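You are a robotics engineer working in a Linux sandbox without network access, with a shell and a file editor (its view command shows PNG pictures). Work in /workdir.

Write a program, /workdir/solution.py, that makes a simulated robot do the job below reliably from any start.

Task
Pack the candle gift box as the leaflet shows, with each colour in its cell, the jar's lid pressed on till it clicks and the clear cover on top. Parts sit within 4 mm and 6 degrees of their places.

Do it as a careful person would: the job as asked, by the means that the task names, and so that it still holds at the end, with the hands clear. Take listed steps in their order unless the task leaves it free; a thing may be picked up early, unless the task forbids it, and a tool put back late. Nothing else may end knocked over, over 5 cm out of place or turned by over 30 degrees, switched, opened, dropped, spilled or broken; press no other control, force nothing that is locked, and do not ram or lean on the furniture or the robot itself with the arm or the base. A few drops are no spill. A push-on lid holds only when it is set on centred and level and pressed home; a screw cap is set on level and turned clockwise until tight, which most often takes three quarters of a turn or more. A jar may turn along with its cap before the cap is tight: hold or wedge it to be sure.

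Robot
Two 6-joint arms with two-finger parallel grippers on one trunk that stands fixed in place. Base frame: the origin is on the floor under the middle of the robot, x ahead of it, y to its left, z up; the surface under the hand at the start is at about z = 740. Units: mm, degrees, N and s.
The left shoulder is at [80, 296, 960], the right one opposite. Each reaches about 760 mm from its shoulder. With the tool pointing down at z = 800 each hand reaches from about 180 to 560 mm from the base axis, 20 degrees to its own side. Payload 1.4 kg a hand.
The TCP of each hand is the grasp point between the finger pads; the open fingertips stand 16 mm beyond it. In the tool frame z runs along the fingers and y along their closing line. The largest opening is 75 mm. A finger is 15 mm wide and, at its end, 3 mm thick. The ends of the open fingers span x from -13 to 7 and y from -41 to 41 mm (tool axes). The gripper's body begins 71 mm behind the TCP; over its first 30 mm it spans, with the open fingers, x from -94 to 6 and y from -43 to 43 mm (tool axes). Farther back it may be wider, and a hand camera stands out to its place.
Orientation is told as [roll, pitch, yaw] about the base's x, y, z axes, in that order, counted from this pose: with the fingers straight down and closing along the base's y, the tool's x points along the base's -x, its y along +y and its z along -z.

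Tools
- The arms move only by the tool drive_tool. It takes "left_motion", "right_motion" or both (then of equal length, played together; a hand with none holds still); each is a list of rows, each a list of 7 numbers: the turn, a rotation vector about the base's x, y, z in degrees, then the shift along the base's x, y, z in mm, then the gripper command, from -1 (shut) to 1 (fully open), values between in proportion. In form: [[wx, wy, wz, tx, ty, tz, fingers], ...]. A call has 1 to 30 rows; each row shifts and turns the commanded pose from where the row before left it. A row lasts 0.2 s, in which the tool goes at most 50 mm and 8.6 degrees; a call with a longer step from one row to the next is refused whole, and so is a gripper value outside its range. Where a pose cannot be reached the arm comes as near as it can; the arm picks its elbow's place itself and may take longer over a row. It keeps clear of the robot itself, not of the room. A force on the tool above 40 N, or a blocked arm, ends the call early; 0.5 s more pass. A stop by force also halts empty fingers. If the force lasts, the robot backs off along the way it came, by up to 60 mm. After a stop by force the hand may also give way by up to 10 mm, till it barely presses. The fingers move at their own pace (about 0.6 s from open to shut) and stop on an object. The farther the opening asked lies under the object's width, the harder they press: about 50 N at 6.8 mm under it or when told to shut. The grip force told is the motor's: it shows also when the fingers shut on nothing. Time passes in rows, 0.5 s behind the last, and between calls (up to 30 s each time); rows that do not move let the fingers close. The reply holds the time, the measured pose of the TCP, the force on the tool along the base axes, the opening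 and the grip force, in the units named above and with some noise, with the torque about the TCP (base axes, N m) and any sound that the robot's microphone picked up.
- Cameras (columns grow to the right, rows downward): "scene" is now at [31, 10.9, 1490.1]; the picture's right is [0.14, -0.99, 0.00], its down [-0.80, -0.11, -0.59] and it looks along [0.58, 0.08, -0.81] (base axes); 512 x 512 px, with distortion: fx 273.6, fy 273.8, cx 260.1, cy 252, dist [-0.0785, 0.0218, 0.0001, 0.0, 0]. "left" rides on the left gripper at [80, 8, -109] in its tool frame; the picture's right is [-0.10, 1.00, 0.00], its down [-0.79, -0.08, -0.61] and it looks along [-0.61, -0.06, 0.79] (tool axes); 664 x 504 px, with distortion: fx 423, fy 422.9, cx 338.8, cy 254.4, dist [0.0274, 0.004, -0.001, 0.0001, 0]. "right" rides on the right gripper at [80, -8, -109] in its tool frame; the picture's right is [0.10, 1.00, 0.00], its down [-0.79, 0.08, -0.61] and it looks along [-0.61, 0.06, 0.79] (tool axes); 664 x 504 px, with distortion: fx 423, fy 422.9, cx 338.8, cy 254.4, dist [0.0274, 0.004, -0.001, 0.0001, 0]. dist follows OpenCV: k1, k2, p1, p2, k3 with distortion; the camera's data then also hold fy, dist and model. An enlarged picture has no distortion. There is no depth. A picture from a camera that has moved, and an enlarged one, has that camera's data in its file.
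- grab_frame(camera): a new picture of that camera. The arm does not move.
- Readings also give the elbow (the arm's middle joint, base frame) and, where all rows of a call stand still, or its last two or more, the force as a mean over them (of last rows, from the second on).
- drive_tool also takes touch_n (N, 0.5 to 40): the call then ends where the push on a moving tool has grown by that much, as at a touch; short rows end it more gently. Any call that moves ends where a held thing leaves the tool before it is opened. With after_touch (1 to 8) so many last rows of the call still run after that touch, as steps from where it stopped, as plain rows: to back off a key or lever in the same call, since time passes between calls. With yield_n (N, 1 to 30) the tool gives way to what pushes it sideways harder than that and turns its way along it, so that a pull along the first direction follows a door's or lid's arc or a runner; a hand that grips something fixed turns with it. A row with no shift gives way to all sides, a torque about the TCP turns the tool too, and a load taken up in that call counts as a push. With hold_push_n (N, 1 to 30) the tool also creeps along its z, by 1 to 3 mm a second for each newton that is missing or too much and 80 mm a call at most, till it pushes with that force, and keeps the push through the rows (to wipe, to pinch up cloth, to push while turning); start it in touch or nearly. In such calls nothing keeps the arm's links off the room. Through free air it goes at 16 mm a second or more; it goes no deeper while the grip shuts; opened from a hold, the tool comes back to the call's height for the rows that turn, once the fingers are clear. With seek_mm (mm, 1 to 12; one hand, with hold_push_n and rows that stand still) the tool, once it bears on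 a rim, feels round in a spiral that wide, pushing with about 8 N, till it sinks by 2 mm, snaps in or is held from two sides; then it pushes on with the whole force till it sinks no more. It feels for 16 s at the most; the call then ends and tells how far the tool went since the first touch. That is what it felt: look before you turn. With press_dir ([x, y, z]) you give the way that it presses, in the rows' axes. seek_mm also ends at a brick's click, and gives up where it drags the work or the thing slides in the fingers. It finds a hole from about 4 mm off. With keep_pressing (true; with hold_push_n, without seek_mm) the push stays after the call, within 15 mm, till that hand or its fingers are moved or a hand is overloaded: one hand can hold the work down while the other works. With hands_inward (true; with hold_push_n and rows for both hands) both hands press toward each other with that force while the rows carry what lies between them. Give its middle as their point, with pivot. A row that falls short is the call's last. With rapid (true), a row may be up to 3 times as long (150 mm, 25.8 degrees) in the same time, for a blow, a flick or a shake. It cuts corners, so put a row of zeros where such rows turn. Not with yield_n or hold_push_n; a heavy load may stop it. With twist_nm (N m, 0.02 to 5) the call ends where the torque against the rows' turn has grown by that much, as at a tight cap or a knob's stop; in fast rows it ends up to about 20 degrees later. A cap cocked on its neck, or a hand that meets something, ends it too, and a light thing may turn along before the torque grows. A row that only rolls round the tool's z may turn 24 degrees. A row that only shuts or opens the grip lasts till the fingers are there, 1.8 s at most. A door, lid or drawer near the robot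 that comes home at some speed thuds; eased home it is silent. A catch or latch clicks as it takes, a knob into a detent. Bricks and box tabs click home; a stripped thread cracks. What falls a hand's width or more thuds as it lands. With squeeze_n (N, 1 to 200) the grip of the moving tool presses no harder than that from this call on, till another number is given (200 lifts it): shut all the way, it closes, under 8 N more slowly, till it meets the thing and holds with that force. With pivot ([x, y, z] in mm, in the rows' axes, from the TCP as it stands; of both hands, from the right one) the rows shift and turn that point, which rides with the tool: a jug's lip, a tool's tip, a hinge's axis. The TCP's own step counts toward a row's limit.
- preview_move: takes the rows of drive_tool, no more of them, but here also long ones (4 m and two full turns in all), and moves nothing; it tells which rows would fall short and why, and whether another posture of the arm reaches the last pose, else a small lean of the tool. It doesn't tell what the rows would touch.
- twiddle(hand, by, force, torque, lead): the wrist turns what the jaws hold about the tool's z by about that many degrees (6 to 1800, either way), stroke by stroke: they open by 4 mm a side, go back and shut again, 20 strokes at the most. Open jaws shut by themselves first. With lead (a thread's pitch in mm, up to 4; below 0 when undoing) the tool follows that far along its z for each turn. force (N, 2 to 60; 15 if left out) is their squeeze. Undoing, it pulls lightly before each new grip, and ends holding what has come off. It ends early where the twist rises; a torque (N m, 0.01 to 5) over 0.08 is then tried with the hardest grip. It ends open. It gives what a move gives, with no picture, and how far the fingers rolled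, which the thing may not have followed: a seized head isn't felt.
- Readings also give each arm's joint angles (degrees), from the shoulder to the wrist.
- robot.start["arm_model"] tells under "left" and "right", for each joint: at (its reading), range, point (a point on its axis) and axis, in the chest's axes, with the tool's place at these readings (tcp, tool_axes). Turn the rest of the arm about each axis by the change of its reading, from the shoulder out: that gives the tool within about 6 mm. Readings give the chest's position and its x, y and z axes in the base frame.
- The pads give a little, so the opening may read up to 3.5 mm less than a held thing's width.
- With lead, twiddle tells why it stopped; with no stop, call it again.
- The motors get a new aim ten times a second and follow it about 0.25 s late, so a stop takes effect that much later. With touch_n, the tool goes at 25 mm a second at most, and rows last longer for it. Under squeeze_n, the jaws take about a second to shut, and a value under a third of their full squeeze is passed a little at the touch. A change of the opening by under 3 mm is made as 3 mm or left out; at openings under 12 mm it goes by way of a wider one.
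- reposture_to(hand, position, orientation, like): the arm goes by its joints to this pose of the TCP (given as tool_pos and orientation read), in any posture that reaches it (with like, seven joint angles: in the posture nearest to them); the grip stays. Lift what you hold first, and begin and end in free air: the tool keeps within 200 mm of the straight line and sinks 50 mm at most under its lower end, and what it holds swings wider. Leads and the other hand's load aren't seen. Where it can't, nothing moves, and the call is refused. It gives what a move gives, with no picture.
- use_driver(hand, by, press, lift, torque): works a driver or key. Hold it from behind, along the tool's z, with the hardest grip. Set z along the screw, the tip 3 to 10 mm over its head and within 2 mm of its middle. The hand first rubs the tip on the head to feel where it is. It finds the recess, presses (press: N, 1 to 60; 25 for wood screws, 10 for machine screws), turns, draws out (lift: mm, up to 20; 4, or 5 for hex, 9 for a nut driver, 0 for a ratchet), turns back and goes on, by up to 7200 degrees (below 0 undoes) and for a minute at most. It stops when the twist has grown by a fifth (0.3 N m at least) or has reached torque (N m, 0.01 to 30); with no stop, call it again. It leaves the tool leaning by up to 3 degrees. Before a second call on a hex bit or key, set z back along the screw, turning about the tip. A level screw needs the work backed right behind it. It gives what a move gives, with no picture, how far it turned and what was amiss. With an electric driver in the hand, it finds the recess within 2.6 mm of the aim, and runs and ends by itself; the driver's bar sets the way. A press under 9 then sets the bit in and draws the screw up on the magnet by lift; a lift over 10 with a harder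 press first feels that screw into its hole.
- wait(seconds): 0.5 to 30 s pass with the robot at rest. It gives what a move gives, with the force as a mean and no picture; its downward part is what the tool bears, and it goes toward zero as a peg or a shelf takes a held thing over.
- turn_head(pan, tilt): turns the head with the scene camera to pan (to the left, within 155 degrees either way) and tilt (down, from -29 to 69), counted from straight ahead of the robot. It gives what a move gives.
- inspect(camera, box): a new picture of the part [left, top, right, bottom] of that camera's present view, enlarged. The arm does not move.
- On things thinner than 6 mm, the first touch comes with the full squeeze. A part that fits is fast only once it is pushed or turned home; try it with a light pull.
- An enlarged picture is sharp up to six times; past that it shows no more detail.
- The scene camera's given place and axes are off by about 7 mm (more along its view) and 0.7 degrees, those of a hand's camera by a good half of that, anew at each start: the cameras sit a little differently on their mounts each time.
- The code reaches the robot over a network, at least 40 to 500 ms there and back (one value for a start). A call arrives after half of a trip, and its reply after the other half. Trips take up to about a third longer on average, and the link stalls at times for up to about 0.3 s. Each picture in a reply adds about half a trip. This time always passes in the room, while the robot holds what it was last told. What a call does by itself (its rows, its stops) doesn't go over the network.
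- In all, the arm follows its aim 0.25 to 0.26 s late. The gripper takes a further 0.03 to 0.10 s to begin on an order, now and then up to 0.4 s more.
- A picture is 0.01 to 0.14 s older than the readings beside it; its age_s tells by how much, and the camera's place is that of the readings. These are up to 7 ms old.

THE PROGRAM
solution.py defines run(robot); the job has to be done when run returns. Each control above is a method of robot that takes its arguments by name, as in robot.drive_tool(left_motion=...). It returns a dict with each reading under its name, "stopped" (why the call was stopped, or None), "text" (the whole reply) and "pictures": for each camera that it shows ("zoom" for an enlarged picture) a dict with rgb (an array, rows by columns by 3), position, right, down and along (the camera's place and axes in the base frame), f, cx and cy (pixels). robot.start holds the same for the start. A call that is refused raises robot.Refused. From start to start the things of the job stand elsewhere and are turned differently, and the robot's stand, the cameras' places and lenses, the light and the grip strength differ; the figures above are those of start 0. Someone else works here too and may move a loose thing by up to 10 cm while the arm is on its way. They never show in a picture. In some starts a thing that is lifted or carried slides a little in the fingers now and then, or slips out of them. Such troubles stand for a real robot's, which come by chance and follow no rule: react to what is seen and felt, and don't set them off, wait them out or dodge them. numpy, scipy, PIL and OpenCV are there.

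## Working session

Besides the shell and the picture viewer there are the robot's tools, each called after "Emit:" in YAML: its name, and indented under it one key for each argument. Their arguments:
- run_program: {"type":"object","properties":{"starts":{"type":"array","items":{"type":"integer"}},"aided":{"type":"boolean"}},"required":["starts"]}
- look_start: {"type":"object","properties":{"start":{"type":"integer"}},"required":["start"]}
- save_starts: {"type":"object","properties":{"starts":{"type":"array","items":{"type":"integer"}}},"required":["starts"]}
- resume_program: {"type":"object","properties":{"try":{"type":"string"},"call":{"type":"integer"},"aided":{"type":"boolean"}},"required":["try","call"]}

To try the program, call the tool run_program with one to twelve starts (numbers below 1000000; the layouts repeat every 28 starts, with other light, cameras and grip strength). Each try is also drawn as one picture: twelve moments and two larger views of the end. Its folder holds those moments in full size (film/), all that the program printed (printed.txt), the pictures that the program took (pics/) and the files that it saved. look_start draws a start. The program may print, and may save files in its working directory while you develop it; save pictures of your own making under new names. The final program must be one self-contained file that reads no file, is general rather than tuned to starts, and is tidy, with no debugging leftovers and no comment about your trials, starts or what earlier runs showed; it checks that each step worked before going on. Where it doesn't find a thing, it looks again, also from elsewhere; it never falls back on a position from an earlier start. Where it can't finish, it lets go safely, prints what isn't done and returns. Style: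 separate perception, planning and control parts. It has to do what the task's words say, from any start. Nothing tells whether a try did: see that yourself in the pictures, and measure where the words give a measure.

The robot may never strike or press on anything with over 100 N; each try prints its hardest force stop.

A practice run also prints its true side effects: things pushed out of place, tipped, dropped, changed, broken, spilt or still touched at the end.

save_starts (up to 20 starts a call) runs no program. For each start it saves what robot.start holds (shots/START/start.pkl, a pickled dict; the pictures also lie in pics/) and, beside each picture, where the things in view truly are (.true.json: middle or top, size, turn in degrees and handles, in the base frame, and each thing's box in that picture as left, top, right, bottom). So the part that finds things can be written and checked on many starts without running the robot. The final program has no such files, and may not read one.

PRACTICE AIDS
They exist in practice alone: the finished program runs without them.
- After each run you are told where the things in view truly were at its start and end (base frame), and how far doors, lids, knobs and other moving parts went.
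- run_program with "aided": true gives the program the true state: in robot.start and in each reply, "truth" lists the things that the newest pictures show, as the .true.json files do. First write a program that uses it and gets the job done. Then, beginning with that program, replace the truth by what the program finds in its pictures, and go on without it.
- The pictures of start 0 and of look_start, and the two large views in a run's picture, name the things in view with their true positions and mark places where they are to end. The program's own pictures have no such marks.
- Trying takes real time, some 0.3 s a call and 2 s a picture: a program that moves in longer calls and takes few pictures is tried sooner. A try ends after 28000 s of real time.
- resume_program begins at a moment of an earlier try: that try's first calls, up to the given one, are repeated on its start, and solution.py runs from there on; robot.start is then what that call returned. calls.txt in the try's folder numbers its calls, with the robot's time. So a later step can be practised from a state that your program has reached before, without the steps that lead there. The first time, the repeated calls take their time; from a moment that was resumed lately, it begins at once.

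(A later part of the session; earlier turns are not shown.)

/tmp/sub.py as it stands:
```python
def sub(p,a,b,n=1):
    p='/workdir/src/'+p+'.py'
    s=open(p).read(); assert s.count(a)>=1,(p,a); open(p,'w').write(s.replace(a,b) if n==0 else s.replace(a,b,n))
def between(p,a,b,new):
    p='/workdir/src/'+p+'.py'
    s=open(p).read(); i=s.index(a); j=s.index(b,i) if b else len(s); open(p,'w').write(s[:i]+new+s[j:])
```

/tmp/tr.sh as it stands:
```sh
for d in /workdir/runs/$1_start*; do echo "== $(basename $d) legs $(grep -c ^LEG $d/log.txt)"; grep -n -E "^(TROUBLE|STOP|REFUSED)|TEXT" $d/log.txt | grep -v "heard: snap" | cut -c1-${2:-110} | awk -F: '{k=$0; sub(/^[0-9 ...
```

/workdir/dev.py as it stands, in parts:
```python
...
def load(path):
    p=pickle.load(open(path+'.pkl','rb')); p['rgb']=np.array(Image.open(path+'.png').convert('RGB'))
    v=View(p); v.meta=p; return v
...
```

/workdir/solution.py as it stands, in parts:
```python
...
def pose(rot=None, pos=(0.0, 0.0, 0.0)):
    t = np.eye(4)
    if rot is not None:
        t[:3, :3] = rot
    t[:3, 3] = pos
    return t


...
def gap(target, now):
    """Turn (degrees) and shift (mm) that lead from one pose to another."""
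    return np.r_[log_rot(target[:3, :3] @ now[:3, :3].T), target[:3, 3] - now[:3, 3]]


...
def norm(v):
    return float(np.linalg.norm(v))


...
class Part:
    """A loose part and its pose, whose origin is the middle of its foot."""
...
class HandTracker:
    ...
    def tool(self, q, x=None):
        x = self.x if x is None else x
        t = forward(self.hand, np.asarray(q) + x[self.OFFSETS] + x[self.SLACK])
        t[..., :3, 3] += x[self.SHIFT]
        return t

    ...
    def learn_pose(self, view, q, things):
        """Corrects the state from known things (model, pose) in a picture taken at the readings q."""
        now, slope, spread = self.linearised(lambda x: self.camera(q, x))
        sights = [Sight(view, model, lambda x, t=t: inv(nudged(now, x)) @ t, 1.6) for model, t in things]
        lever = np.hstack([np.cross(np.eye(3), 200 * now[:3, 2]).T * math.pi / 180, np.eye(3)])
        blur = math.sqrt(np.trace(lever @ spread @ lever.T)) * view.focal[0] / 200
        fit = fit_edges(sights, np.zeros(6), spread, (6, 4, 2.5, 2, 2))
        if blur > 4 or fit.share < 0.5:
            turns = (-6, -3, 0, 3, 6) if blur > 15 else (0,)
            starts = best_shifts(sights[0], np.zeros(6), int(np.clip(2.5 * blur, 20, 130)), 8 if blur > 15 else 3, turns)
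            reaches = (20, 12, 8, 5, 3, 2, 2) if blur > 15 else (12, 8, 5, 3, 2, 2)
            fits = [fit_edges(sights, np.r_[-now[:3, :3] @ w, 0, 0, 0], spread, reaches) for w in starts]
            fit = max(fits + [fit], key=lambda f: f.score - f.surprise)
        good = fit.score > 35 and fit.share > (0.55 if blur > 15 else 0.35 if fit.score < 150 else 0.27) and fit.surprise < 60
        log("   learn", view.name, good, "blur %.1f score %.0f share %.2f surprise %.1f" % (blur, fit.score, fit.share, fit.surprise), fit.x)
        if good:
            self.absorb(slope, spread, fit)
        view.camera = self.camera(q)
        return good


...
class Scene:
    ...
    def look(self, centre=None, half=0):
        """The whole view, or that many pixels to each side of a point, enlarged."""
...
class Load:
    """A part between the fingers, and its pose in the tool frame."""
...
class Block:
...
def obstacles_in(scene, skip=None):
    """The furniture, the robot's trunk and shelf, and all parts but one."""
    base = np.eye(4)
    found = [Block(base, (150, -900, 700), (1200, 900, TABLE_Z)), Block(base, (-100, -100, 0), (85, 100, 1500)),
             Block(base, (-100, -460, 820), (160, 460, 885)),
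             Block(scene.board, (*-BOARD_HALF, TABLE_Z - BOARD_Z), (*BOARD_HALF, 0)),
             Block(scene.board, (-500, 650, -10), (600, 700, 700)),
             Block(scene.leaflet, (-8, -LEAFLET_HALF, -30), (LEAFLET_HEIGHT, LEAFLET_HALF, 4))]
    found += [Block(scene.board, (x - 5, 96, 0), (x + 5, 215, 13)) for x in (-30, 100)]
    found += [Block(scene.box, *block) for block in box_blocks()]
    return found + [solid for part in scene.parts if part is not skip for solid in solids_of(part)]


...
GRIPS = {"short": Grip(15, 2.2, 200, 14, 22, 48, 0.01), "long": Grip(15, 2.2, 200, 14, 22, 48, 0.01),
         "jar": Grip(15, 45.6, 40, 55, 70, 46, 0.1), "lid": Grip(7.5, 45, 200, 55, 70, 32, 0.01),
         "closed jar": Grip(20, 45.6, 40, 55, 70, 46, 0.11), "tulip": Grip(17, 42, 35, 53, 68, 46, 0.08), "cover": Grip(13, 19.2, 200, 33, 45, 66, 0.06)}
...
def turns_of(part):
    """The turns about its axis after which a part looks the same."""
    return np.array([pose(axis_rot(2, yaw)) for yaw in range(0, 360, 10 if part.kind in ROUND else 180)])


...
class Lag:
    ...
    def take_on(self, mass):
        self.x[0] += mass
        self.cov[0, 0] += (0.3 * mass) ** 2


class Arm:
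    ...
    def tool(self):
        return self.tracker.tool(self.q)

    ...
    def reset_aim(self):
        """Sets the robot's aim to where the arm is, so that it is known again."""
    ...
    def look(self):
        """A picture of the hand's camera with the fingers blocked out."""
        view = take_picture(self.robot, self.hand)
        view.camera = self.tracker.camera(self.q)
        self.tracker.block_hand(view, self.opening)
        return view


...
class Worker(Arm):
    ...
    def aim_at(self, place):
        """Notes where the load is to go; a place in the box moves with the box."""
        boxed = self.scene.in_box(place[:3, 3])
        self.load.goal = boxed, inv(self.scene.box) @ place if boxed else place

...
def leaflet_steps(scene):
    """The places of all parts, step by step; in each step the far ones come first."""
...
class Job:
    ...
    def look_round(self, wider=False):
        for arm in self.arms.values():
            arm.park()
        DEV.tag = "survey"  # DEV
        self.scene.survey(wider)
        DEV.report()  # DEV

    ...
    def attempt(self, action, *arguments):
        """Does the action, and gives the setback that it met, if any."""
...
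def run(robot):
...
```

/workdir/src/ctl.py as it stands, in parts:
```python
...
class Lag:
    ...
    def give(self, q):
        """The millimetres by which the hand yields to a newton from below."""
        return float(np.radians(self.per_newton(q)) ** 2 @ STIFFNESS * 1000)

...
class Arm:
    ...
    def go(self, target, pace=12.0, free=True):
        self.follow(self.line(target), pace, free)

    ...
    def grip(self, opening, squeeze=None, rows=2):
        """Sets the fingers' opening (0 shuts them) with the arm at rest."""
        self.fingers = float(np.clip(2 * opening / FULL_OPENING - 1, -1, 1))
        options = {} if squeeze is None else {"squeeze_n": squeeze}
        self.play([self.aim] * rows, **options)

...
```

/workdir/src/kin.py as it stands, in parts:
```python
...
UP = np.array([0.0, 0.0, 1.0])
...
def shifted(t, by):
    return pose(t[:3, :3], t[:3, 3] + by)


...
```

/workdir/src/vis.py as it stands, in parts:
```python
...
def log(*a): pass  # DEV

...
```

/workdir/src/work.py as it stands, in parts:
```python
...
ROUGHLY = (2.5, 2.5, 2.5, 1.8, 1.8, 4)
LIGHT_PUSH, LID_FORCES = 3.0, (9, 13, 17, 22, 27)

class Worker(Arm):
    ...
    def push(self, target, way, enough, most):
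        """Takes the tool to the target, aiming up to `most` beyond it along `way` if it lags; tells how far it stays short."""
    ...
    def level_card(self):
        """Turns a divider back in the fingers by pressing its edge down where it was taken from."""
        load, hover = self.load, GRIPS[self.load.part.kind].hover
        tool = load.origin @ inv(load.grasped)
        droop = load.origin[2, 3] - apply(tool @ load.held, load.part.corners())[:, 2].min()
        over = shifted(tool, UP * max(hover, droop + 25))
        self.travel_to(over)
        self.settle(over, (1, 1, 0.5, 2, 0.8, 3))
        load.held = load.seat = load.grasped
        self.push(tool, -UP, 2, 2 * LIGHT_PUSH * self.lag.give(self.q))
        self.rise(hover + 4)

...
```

```bash
cd /workdir; grep -n -v "step " runs/024_start40/log.txt | sed -n '/LEG/,$p' | grep -v "box v\|learn" | cut -c1-150 | sed -n 1,32p; bash /tmp/tr.sh 024
```

```text
62:LEG 37 short divider left cost 47 [530.92 155.04 766.68] -> [561.69 -42.46 754.  ] [ 0.76 -0.   -0.66]
63:   travel left lack -6.3 40
65:   sight v024 short divider score 98 share 0.89 surprise 0.3 [ 0.01  0.22  0.12 -0.33  0.11 -0.63]
66:      settle 0 [ 0.03 -0.35  0.19  0.79 -0.21  2.09]
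68:   sight v025 short divider score 105 share 0.50 surprise 1.3 [-0.05  0.03  0.26  1.09  0.27  0.52]
69:      settle 0 [-0.09  0.05  0.34  0.82  0.19  0.7 ]
70:   gripped 1.9 [-0.14  0.14  0.18  0.42 -0.52  0.3 ]
71:   rise [-0.07  0.11  0.02 -0.16 -0.31 50.44]
72:   travel left lack -1.0 65
75:   load v026 v027 score 187 share 0.82 surprise 1.5 [ 0.08 -0.25  0.2   0.53  0.12 -0.6 ]
76:      settle 0 [-0.13  0.31 -0.08 -1.12  1.29 -1.63]
79:   load v028 v029 score 201 share 0.88 surprise 0.5 [ 0.08  0.01  0.12 -0.04  0.05 -0.14]
85:      settle 5 [-0.28  0.12  0.01 -0.    0.54 -1.73]
86:   lower 35
87:   push [-0. -0. -1.] 0.0 [ 0.01 -0.29  0.1   1.48  0.47  2.32] [-3.   0.2 -1.3]
88:      settle 0 [ 0.01 -0.29  0.1   1.48  0.47  2.32]
89:   push [0. 1. 0.] 0.0 [0.32 0.09 0.22 0.02 1.34 1.45] [ 7.1 -1.8  1.2]
90:   lower 28
91:   push [-0. -0. -1.] 0.0 [ 0.84  0.73  0.21 -3.33  2.54 -9.62] [-4.1  0.9  0.3]
92:   push [-0. -0. -1.] 9.6 [ 0.91  0.52  0.27 -2.01  2.89 -1.08] [ 4.1 -0.9  2.9]
95:   load v030 v031 score 192 share 0.91 surprise 0.2 [ 0.04 -0.09  0.06  0.01 -0.03 -0.21]
96:   ends -1 31.31707511895482
100:      settle 3 [ 0.27 -0.36  0.06  1.32  0.89 -0.07]
101:   lower 17
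102:   push [-0. -0. -1.] 0.0 [0.34 0.05 0.11 0.53 0.96 0.49] [ 4.1 -2.  -0.4]
103:   lower -1.5
104:   push [-0. -0. -1.] 0.0 [ 0.37  0.05  0.23  0.67  1.68 -2.97] [ 6.5 -1.7  1. ]
105:   rise [ 0.11  0.28 -0.07 -1.27 -0.54 31.52]
106:   travel left lack -7.7 46
108:SURVEY 15 box [530.32 -42.91] -0.30
109:      jar [ -23.33 -225.75    0.03] tilt 0.2 yaw 0.1 share 0.84
110:      orange tulip [-153.77 -303.97    0.01] tilt 0.0 yaw -26.6 share 0.69
== 024_start40 legs 19
48:TROUBLE the right hand cannot make out where it is
```

```bash
cd /workdir; sed -n 48,66p runs/023_start40/calls.txt | cut -c1-110; cat build.py
```

```text
48 98.2 s drive_tool
49 103.7 s drive_tool
50 103.9 s grab_frame
51 106.7 s drive_tool
52 109.0 s drive_tool
53 109.1 s grab_frame
54 111.9 s drive_tool
55 114.4 s drive_tool
56 119.7 s drive_tool
57 119.8 s grab_frame
58 120.1 s inspect
59 123.6 s drive_tool
60 125.4 s drive_tool
61 131.6 s drive_tool
62 131.8 s inspect
63 132.0 s inspect
64 132.2 s inspect
65 132.8 s inspect
66 133.0 s inspect
"""python3 build.py [final] -> solution.py"""
import sys,re
final='final' in sys.argv
mods='kin vis models track scene close plan ctl work'.split()+([] if final else ['devlog'])+['job']
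mods+=[a for a in sys.argv[1:] if a!='final']
out=[]
for m in mods:
    t=open(f'src/{m}.py').read()
    t=re.sub(r'^from \w+ import \*\n','',t,flags=re.M)
    if final: t=re.sub(r'^(\s*?log\(.*|.*# DEV)\n','',t,flags=re.M)
    out.append(t.strip('\n')+'\n')
src='\n\n'.join(out); compile(src,'solution.py','exec')
open('solution.py','w').write(src)
```

```bash
cd /workdir; cat > mkresume.py <<'EOF'
"""python3 mkresume.py RUN PIC [origin_pic]: builds a dev solution.py that restores the program's state saved with that picture"""
import sys,pickle,base64,glob,subprocess
def meta(n): return pickle.load(open(glob.glob('/workdir/runs/%s/v%03d_*.pkl'%(sys.argv[1],int(n)))[0],'rb'))
m=meta(sys.argv[2]); st=dict(arms=m['arms'],scene=m['scene'],before=meta(sys.argv[3])['scene']['parts'] if len(sys.argv)>3 else None)
open('src/resume.py','w').write('''
import base64
STATE=pickle.loads(base64.b64decode(%r))
def _prepare(self):
    sc,st=self.scene,STATE['scene']
    for k in ('box','board','leaflet','error','balance','scheme','stock'): setattr(sc,k,st[k])
    sc.parts=[Part(k,p.copy(),c) for k,c,p in st['parts']]
    sc.look()
    for h,arm in self.arms.items():
        a=STATE['arms'][h]; arm.tracker.x,arm.tracker.cov,arm.calibrated=a['x'],a['cov'],True
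        if a['load']:
            kind,colour,held=a['load']; arm.fingers=-1.0
            origin=[p for k,c,p in STATE['before'] if (k,c)==(kind,colour) and all(norm((p-o.pose)[:3,3])>5 for o in sc.parts)][0]
            arm.load=Load(Part(kind,origin,colour),held); sc.lifted=arm.load.part; arm.lag.take_on(GRIPS[kind].mass)
            now=arm.tool@held
            arm.aim_at(min([pl.pose@t for step in leaflet_steps(sc) for pl in step if (pl.kind,pl.colour)==(kind,colour) for t in turns_of(arm.load.part)],key=lambda p:norm(gap(p,now))))
        arm.reset_aim()
    for arm in self.arms.values():
        if arm.load: self.attempt(arm.place); self.attempt(arm.back_off)
    self.look_round()
Job.prepare=_prepare
LIMIT=%s
_left=Job.places_left
def _limited(self):
    left=_left(self)
    if not hasattr(self,'n0'): self.n0=len(left)
    return left if len(left)>self.n0-LIMIT else []
Job.places_left=_limited
'''%(base64.b64encode(pickle.dumps(st)),sys.argv[4] if len(sys.argv)>4 else 1))
subprocess.run(['python3','build.py','resume'])
EOF
cat > /tmp/e5.py <<'EOF'
import sys; sys.path.insert(0,'/tmp')
from sub import *
sub('track','''        good = fit.score > 35 and fit.share > (0.55 if blur > 15 else 0.35 if fit.score < 150 else 0.27) and fit.surprise < 60
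''','''        needed = ((250, 0.38), (35, 0.55)) if blur > 15 else ((150, 0.27), (35, 0.35))
        good = fit.surprise < 60 and any(fit.score > score and fit.share > share for score, share in needed)
''')
sub('plan','Block(base, (-100, -460, 820), (160, 460, 885))','Block(base, (-100, -460, 820), (170, 460, 882))')
EOF
python3 /tmp/e5.py; python3 mkresume.py 023_start40 26 25 1; cat devplan.py | head -40
```

```text
import sys,time; sys.path.insert(0,'/workdir')
from replay import *
from plan import *
def truth_scene(st):
    b,tr=LAY[st]; sc=Scene(None); sc.box=pose(None,(*b,749)); sc.board=sc.box@pose(None,(-35,25,0))
    sc.leaflet=sc.board@pose(axis_rot(1,-60),(195,-35,-7)); sc.scheme=dict(zip(CELLS,[dict(o='orange',g='green',p='pink',b='blue')[c] for c in 'ogpbbpgo']))
    rng=np.random.default_rng(st)
    for t in tr:
        n=t['name']; c=np.array(t['centre'],float)
        k='short' if 'short' in n else 'long' if 'long' in n else 'tulip' if 'tulip' in n else 'jar' if 'white jar' in n else 'lid' if 'lid' in n else 'cover' if 'cover' in n else None
        if not k: continue
        p=Part(k,None,n.split()[0] if k=='tulip' else None); R=np.eye(3); h=p.size[2]/2
        if k=='cover': R=axis_rot(2,t['yaw']); h=45
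        if k in ROUND:
            d,out=sc.board_depth(c); R=exp_rot(np.cross(UP,out)*t['tilt'])@axis_rot(2,rng.uniform(0,60))
        p.pose=pose(R,c-R[:,2]*h); sc.parts.append(p)
    return sc
def goals(sc):
    b=sc.box
    g=[(k,None,b@p) for k in CARDS for p in card_places(k)]+[('jar',None,b@pose(None,UP*5)),('lid',None,b@pose(None,UP*47))]
    g+=[('tulip',sc.scheme[c],b@pose(axis_rot(2,90),(*(PITCH*c),5))) for c in CELLS]
    return g+[('cover',None,b@pose(axis_rot(2,90),UP*4))]
def desc(leg):
    def f(T): return '%d'%round(math.copysign(math.degrees(math.acos(-T[2,2])),-T[2,0]))
    return '%s%s(%.0f)'%(leg.hand[0].upper(),f(leg.pick),leg.cost)
if __name__=='__main__':
  for st in [int(a) for a in sys.argv[1:]] or range(20):
    sc=truth_scene(st); tk={h:HandTracker(h) for h in HANDS}; done=[]; out=[]; t0=time.time(); n=0
    for k,col,goal in goals(sc):
        s=(col or k)[:3]+':'
        for _ in range(5):
            legs=[Planner(sc,tk,p).towards(goal) for p in sc.parts if p.kind==k and p.colour==col and not any(p is d for d in done)]
            legs=[l for l in legs if l]
            if not legs: s+='FAIL'; break
            l=min(legs,key=lambda l:l.cost+100*(tilt_of(l.part.pose)>45)); l.part.pose=l.drop; s+=desc(l); n+=1
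            if norm((l.drop-goal)[:3,3])<1: done.append(l.part); break
        else: s+='LOOP'
        out.append(s)
    print(st,LAY[st][0],'%d legs %.0fs'%(n,time.time()-t0),*out,flush=True)
```

Emit:
resume_program:
  try: "023_start40"
  call: 56
  aided: true

```text
start 40: the program ran to its end; ended at 362 s after 115 calls; force stops 0; side effects: none; picture: runs/025_start40/film.png
truly, at the start (base frame, mm): short card divider middle [533.0, 195.0, 766.0], turned 0.0 degrees; short card divider middle [533.0, 162.0, 766.0], turned 0.0 degrees; long card divider middle [533.0, 129.0, 766.0], turned 0.0 degrees; long card divider middle [533.0, 96.0, 766.0], turned 0.0 degrees; pink tulip gift candle middle [368.0, -185.0, 776.0], turned 4.0 degrees; pink tulip gift candle middle [499.0, -182.0, 776.0], turned 16.0 degrees; green tulip gift candle middle [394.0, -422.0, 776.0], turned 73.0 degrees; green tulip gift candle middle [454.0, -333.0, 776.0], turned 92.0 degrees; orange tulip gift candle middle [378.0, -339.0, 776.0], turned 93.0 degrees; orange tulip gift candle middle [354.0, -264.0, 776.0], turned 41.0 degrees; blue tulip gift candle middle [704.0, -367.0, 759.0], turned -91.0 degrees; blue tulip gift candle middle [379.0, -100.0, 776.0], turned -79.0 degrees; white jar candle middle [508.0, -261.0, 773.0], turned 41.0 degrees; clear box cover middle [440.0, 353.0, 794.0], turned -29.0 degrees; wooden jar lid middle [553.0, -401.0, 757.0], turned -92.0 degrees; shallow pink gift box middle [533.0, -35.0, 768.0], turned -90.0 degrees
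truly, at the end (base frame, mm): short card divider middle [533.0, 195.0, 766.0], turned 0.0 degrees; short card divider middle [564.0, -35.0, 771.0], turned -90.0 degrees; long card divider middle [533.0, 129.0, 766.0], turned 0.0 degrees; long card divider middle [533.0, 96.0, 766.0], turned 0.0 degrees; pink tulip gift candle middle [368.0, -185.0, 776.0], turned 4.0 degrees; pink tulip gift candle middle [499.0, -182.0, 776.0], turned 16.0 degrees; green tulip gift candle middle [394.0, -422.0, 776.0], turned 73.0 degrees; green tulip gift candle middle [454.0, -333.0, 776.0], turned 92.0 degrees; orange tulip gift candle middle [378.0, -339.0, 776.0], turned 93.0 degrees; orange tulip gift candle middle [354.0, -264.0, 776.0], turned 41.0 degrees; blue tulip gift candle middle [704.0, -367.0, 759.0], turned -91.0 degrees; blue tulip gift candle middle [379.0, -100.0, 776.0], turned -79.0 degrees; white jar candle middle [508.0, -261.0, 773.0], turned 41.0 degrees; clear box cover middle [440.0, 353.0, 794.0], turned -29.0 degrees; wooden jar lid middle [553.0, -401.0, 757.0], turned -92.0 degrees
The gift box is packed.
```

```bash
cd /workdir; grep -n -v "step " runs/025_start40/log.txt | grep -v "box v\|learn\|^[0-9]*:      [a-z]* [a-z]* \[" | cut -c1-150 | sed -n 1,70p
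```

```text
1:   travel left lack -1.0 2
4:   load v001 v002 score 227 share 0.89 surprise 8.4 [ 0.1  15.48  0.29  0.58  0.13  3.22]
5:   travel left lack -0.5 30
6:TROUBLE the short divider has shifted in the fingers
7:   rise [ 0.08  0.11  0.08 -1.07  0.76 27.84]
8:   travel left lack -12.0 41
10:SURVEY 14 box [530.14 -43.54] -0.08
14:      cover [-93.11 388.65  -0.  ] tilt 0.0 yaw 151.3 share 0.79
15:      jar [ -24.33 -226.34    0.02] tilt 0.2 yaw 0.0 share 0.85
24:      lid [  20.69 -366.72    0.03] tilt 0.1 yaw -0.1 share 0.79
25:   travel left lack -1.0 85
29:      settle 3 [-0.34 -0.35 -0.01 -0.97  0.07  0.91]
30:   push [-0. -0. -1.] 0.0 [  1.61   5.02  -0.3  -20.41   7.29 -27.14] [-3.1  1.3  4. ]
31:   rise [-0.01 -0.03  0.07 -0.15  0.35 50.92]
32:   travel left lack -1.0 71
35:   load v006 v007 score 231 share 0.89 surprise 7.8 [ 0.18 13.86  0.32  0.69  0.15  3.51]
36:   travel left lack -0.7 52
39:   load v008 v009 score 213 share 0.88 surprise 5.3 [ 0.05  0.37  0.09  0.41  0.17 -1.62]
40:   travel left lack -1.0 39
41:TROUBLE the short divider has shifted in the fingers
42:   rise [ 0.1   0.24  0.02 -0.51  0.28 23.71]
43:   travel left lack -12.0 42
45:SURVEY 14 box [530.15 -43.55] -0.08
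46:   travel left lack -1.0 85
51:      settle 4 [-0.21 -0.06  0.09 -0.46  0.56  1.92]
52:   push [-0. -0. -1.] 0.0 [  1.96   6.52  -0.86 -26.61   6.85 -33.58] [-0.4  1.   2.6]
53:   rise [ 0.1   0.2   0.07 -1.03  0.33 51.12]
54:   travel left lack -1.0 65
57:   load v013 v014 score 229 share 0.89 surprise 7.3 [ 0.14 13.87  0.31  0.95  0.09  3.09]
58:   travel left lack -0.3 56
61:   load v015 v016 score 215 share 0.88 surprise 3.5 [ 0.13  0.28  0.18  0.15  0.18 -1.24]
62:   travel left lack -1.0 39
63:TROUBLE the short divider has shifted in the fingers
64:   rise [ 0.   -0.03 -0.02  0.69 -0.33 23.32]
65:   travel left lack -12.0 42
67:SURVEY 14 box [530.16 -43.56] -0.07
68:   travel left lack -1.0 84
70:      settle 1 [ 0.    0.13  0.02 -0.26  0.51  1.11]
71:   push [-0. -0. -1.] 0.0 [  2.01   6.7   -0.79 -26.65   7.61 -33.23] [-1.3  2.   3.1]
72:   rise [ 0.22  0.39  0.22 -1.64  2.04 49.5 ]
73:   travel left lack -1.0 63
76:   load v020 v021 score 217 share 0.84 surprise 7.7 [ 0.15 13.86  0.34  0.96  0.12  3.27]
77:   travel left lack -0.4 56
80:   load v022 v023 score 211 share 0.86 surprise 2.2 [ 0.1   0.21  0.16  0.2   0.1  -1.  ]
81:   travel left lack -1.0 38
82:TROUBLE the short divider has shifted in the fingers
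83:   rise [ 0.15  0.45 -0.04 -2.95  0.57 25.9 ]
84:   travel left lack -12.0 41
86:SURVEY 14 box [530.26 -43.56] -0.08
87:   travel left lack -1.0 84
89:      settle 1 [ 0.4   0.29 -0.23 -0.97 -0.42 -1.27]
90:   push [-0. -0. -1.] 0.0 [  0.39   4.38  -1.15 -15.75  -0.14 -23.29] [-4.5  0.9  3.7]
91:   rise [ 0.35  0.39  0.07 -2.04  0.72 48.85]
92:   travel left lack -1.0 71
95:   load v027 v028 score 219 share 0.86 surprise 6.3 [ 0.12 12.21  0.32  0.9   0.18  3.03]
96:   travel left lack 0.4 52
99:   load v029 v030 score 205 share 0.85 surprise 3.8 [ 0.14  0.27  0.11  0.54  0.12 -1.36]
100:   travel left lack -1.0 40
101:TROUBLE the short divider has shifted in the fingers
102:   rise [ 0.08  0.2   0.06 -0.69  0.61 23.2 ]
103:   travel left lack -12.0 42
105:SURVEY 14 box [530.18 -43.56] -0.08
106:   travel left lack -1.0 85
108:      settle 1 [ 0.05 -0.08 -0.04 -0.81 -0.48 -0.48]
109:   push [-0. -0. -1.] 0.0 [  0.28   4.17  -1.38 -14.69  -0.2  -22.32] [-3.2  0.6  3.8]
110:   rise [ 0.39  0.48  0.1  -2.44  1.3  48.35]
111:   travel left lack -1.0 71
114:   load v034 v035 score 224 share 0.86 surprise 6.3 [ 0.18 11.58  0.33  1.21  0.16  3.2 ]
115:   travel left lack -0.4 52
118:   load v036 v037 score 215 share 0.89 surprise 2.6 [ 0.05  0.26  0.09  0.24  0.13 -1.2 ]
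```

```bash
cd /workdir; cat > /tmp/e6.py <<'EOF'
import sys; sys.path.insert(0,'/tmp')
from sub import *
sub('work','''        self.push(tool, -UP, 2, 2 * LIGHT_PUSH * self.lag.give(self.q))
''','''        self.go(shifted(tool, UP * max(0, droop - 8)), 5.0, False)
        self.grip(0, LOOSE_SQUEEZE, 7)
        log("   loose", self.opening, self.reply[self.hand + "_gripper_force"])
        self.push(tool, -UP, 2, LIGHT_PUSH * self.lag.give(self.q))
        self.grip(0, GRIPS[load.part.kind].squeeze, 7)
        log("   tight", self.opening, self.reply[self.hand + "_gripper_force"])
''')
sub('work','LIGHT_PUSH, LID_FORCES = 3.0, (9, 13, 17, 22, 27)','LIGHT_PUSH, LOOSE_SQUEEZE, LID_FORCES = 3.0, 4, (9, 13, 17, 22, 27)')
EOF
python3 /tmp/e6.py; python3 mkresume.py 023_start40 26 25 1
```

```text
(no output)
```

Emit:
resume_program:
  try: "023_start40"
  call: 56

```text
start 40: the program ran to its end; ended at 209 s after 50 calls; force stops 0; side effects: none; picture: runs/026_start40/film.png
truly, at the start (base frame, mm): short card divider middle [533.0, 195.0, 766.0], turned 0.0 degrees; short card divider middle [533.0, 162.0, 766.0], turned 0.0 degrees; long card divider middle [533.0, 129.0, 766.0], turned 0.0 degrees; long card divider middle [533.0, 96.0, 766.0], turned 0.0 degrees; pink tulip gift candle middle [368.0, -185.0, 776.0], turned 4.0 degrees; pink tulip gift candle middle [499.0, -182.0, 776.0], turned 16.0 degrees; green tulip gift candle middle [394.0, -422.0, 776.0], turned 73.0 degrees; green tulip gift candle middle [454.0, -333.0, 776.0], turned 92.0 degrees; orange tulip gift candle middle [378.0, -339.0, 776.0], turned 93.0 degrees; orange tulip gift candle middle [354.0, -264.0, 776.0], turned 41.0 degrees; blue tulip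 gift candle middle [704.0, -367.0, 759.0], turned -91.0 degrees; blue tulip gift candle middle [379.0, -100.0, 776.0], turned -79.0 degrees; white jar candle middle [508.0, -261.0, 773.0], turned 41.0 degrees; clear box cover middle [440.0, 353.0, 794.0], turned -29.0 degrees; wooden jar lid middle [553.0, -401.0, 757.0], turned -92.0 degrees; shallow pink gift box middle [533.0, -35.0, 768.0], turned -90.0 degrees
truly, at the end (base frame, mm): short card divider middle [533.0, 195.0, 766.0], turned 0.0 degrees; short card divider middle [563.0, -34.0, 771.0], turned -90.0 degrees; long card divider middle [533.0, 129.0, 766.0], turned 0.0 degrees; long card divider middle [533.0, 96.0, 766.0], turned 0.0 degrees; pink tulip gift candle middle [368.0, -185.0, 776.0], turned 4.0 degrees; pink tulip gift candle middle [499.0, -182.0, 776.0], turned 16.0 degrees; green tulip gift candle middle [394.0, -422.0, 776.0], turned 73.0 degrees; green tulip gift candle middle [454.0, -333.0, 776.0], turned 92.0 degrees; orange tulip gift candle middle [378.0, -339.0, 776.0], turned 93.0 degrees; orange tulip gift candle middle [354.0, -264.0, 776.0], turned 41.0 degrees; blue tulip gift candle middle [704.0, -367.0, 759.0], turned -91.0 degrees; blue tulip gift candle middle [379.0, -100.0, 776.0], turned -79.0 degrees; white jar candle middle [508.0, -261.0, 773.0], turned 41.0 degrees; clear box cover middle [440.0, 353.0, 794.0], turned -29.0 degrees; wooden jar lid middle [553.0, -401.0, 757.0], turned -92.0 degrees
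The gift box is packed.
```

```bash
cd /workdir; grep -n -v "step " runs/026_start40/log.txt | grep -v "box v\|learn\|travel\|^[0-9]*:      [a-z]* [a-z]* \[" | cut -c1-150 | sed -n 1,40p
```

```text
4:   load v001 v002 score 225 share 0.88 surprise 8.4 [ 0.07 15.57  0.28  0.45  0.15  3.35]
6:TROUBLE the short divider has shifted in the fingers
7:   rise [ 0.08  0.32  0.06 -1.58  1.24 26.3 ]
10:SURVEY 14 box [530.14 -43.55] -0.08
14:      cover [-93.13 388.66  -0.  ] tilt 0.0 yaw 151.3 share 0.78
15:      jar [ -24.31 -226.32    0.01] tilt 0.2 yaw 0.0 share 0.85
24:      lid [  20.69 -366.71    0.03] tilt 0.1 yaw -0.1 share 0.79
29:      settle 3 [-0.23 -0.35 -0.09 -0.49 -0.53  0.88]
30:   loose 2.6 7.6
31:   push [-0. -0. -1.] 0.0 [  1.16   3.16  -0.16 -12.63   5.13 -17.7 ] [-0.8  0.4  3.6]
32:   tight 1.8 60.2
33:   rise [ 0.   -0.03  0.09 -0.33  1.26 50.29]
37:   load v006 v007 score 219 share 0.89 surprise 13.5 [0.2  2.84 0.37 0.71 0.16 1.22]
41:   load v008 v009 score 199 share 0.88 surprise 1.1 [ 0.02  0.5   0.05  0.41  0.08 -0.59]
44:      settle 1 [ 1.17 -0.69  0.04  0.75 -0.25  2.72]
47:   load v010 v011 score 220 share 0.88 surprise 1.8 [ 0.05 -0.14 -0.03 -0.11 -0.02  0.91]
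50:      settle 2 [ 0.59 -0.14 -0.03  0.15 -0.43  0.34]
51:   lower 35
52:   push [-0. -0. -1.] 0.0 [ 0.37 -0.63  0.24  2.23  1.32  0.67] [-4.7  1.2 -1.5]
54:      settle 1 [ 0.4  -0.57  0.03  0.71 -0.06  0.14]
55:   push [ 0.  1. -0.] 0.0 [ 0.36  0.28  0.33 -1.11  2.73 -1.04] [ 2.4 -0.6 -0.5]
56:   push [ 0.  1. -0.] 2.7 [ 0.26 -0.15  0.12  0.05 -0.31  1.88] [ 0.8 -0.8 -1. ]
57:   lower 28
58:   push [-0. -0. -1.] 0.0 [ 0.6   0.15  0.15 -0.63  1.53 -4.85] [-4.9  1.   1. ]
59:   push [-0. -0. -1.] 4.8 [ 0.49 -0.31  0.18  0.44  1.48  2.8 ] [-5.6  0.8  0.7]
62:   load v012 v013 score 203 share 0.89 surprise 0.4 [-0.01 -0.01  0.02  0.23 -0.    0.17]
63:   ends -1 25.585817755042566
64:      settle 0 [ 0.49 -0.32  0.2  -0.13 -0.63  0.75]
65:   lower 17
66:   push [-0. -0. -1.] 0.0 [ 0.42 -0.11  0.05  1.08  0.88  0.06] [-0.6 -0.5 -0.9]
67:   lower -1.5
68:   push [-0. -0. -1.] 0.0 [ 0.3  -0.15  0.05  1.54  0.36 -2.75] [-6.4  1.7 -1.3]
69:   rise [-0.01  0.06  0.02 -0.11  0.47 34.36]
72:SURVEY 15 box [528.87 -42.82] 0.04
76:      cover [-91.03 388.11  -0.  ] tilt 0.0 yaw 151.2 share 0.78
77:      jar [ -23.51 -226.99    0.01] tilt 0.2 yaw -0.1 share 0.85
```

```bash
cd /workdir
rm -f src/resume.py; python3 build.py; (python3 devplan.py 0 1 2 3 4 5 6 7 8 9 > /tmp/a.txt & python3 devplan.py 10 11 12 13 14 15 16 17 18 19 > /tmp/b.txt; wait); cat /tmp/a.txt /tmp/b.txt | awk '{s=$1" "$2 $3" "$4" legs "$6; for(i=7;i<=NF;i++){ if($i~/FAIL|LOOP/ || $i~/\)[LR]/) s=s" "$i}; print s}'
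```

```text
0 (483,15) 15 legs 1s
1 (433,-35) 18 legs 6s lid:R-29(36)R10(7) pin:R11(52)R-41(44)R18(8)
2 (483,15) 17 legs 2s lid:R-10(43)R18(13) ora:R-29(57)R10(8)
3 (483,-35) 15 legs 1s
4 (433,-35) 16 legs 1s jar:R-7(48)L25(15)
5 (433,65) 18 legs 4s lid:R-19(74)R18(13) gre:R-41(48)R18(8) ora:R-29(58)R10(7)
6 (533,115) 14 legs 1s gre:FAIL
7 (533,-35) 14 legs 1s lid:FAIL
8 (533,65) 15 legs 1s
9 (483,65) 17 legs 3s lid:R20(55)L10(8) ora:R-30(63)R18(8)
10 (483,15) 15 legs 1s
11 (533,65) 16 legs 2s lon:FAIL lid:R27(113)L18(12) ora:R10(43)L31(15)
12 (533,-35) 16 legs 4s lid:FAIL blu:R44(70)R-35(48)R18(10)
13 (483,115) 19 legs 7s lid:R-26(43)L10(7) gre:R38(58)R-35(51)L18(9) ora:R-36(58)R18(8)
14 (483,-85) 16 legs 6s blu:FAIL pin:R1(50)R-41(44)R18(9)
15 (433,-85) 17 legs 5s ora:R31(53)R-41(43)R10(8)
16 (433,-85) 16 legs 2s jar:R-6(52)R25(16)
17 (483,15) 15 legs 1s
18 (433,115) 15 legs 1s
19 (583,65) 16 legs 2s sho:FAIL gre:R10(54)L43(32) cov:L49(107)L-48(56)
```

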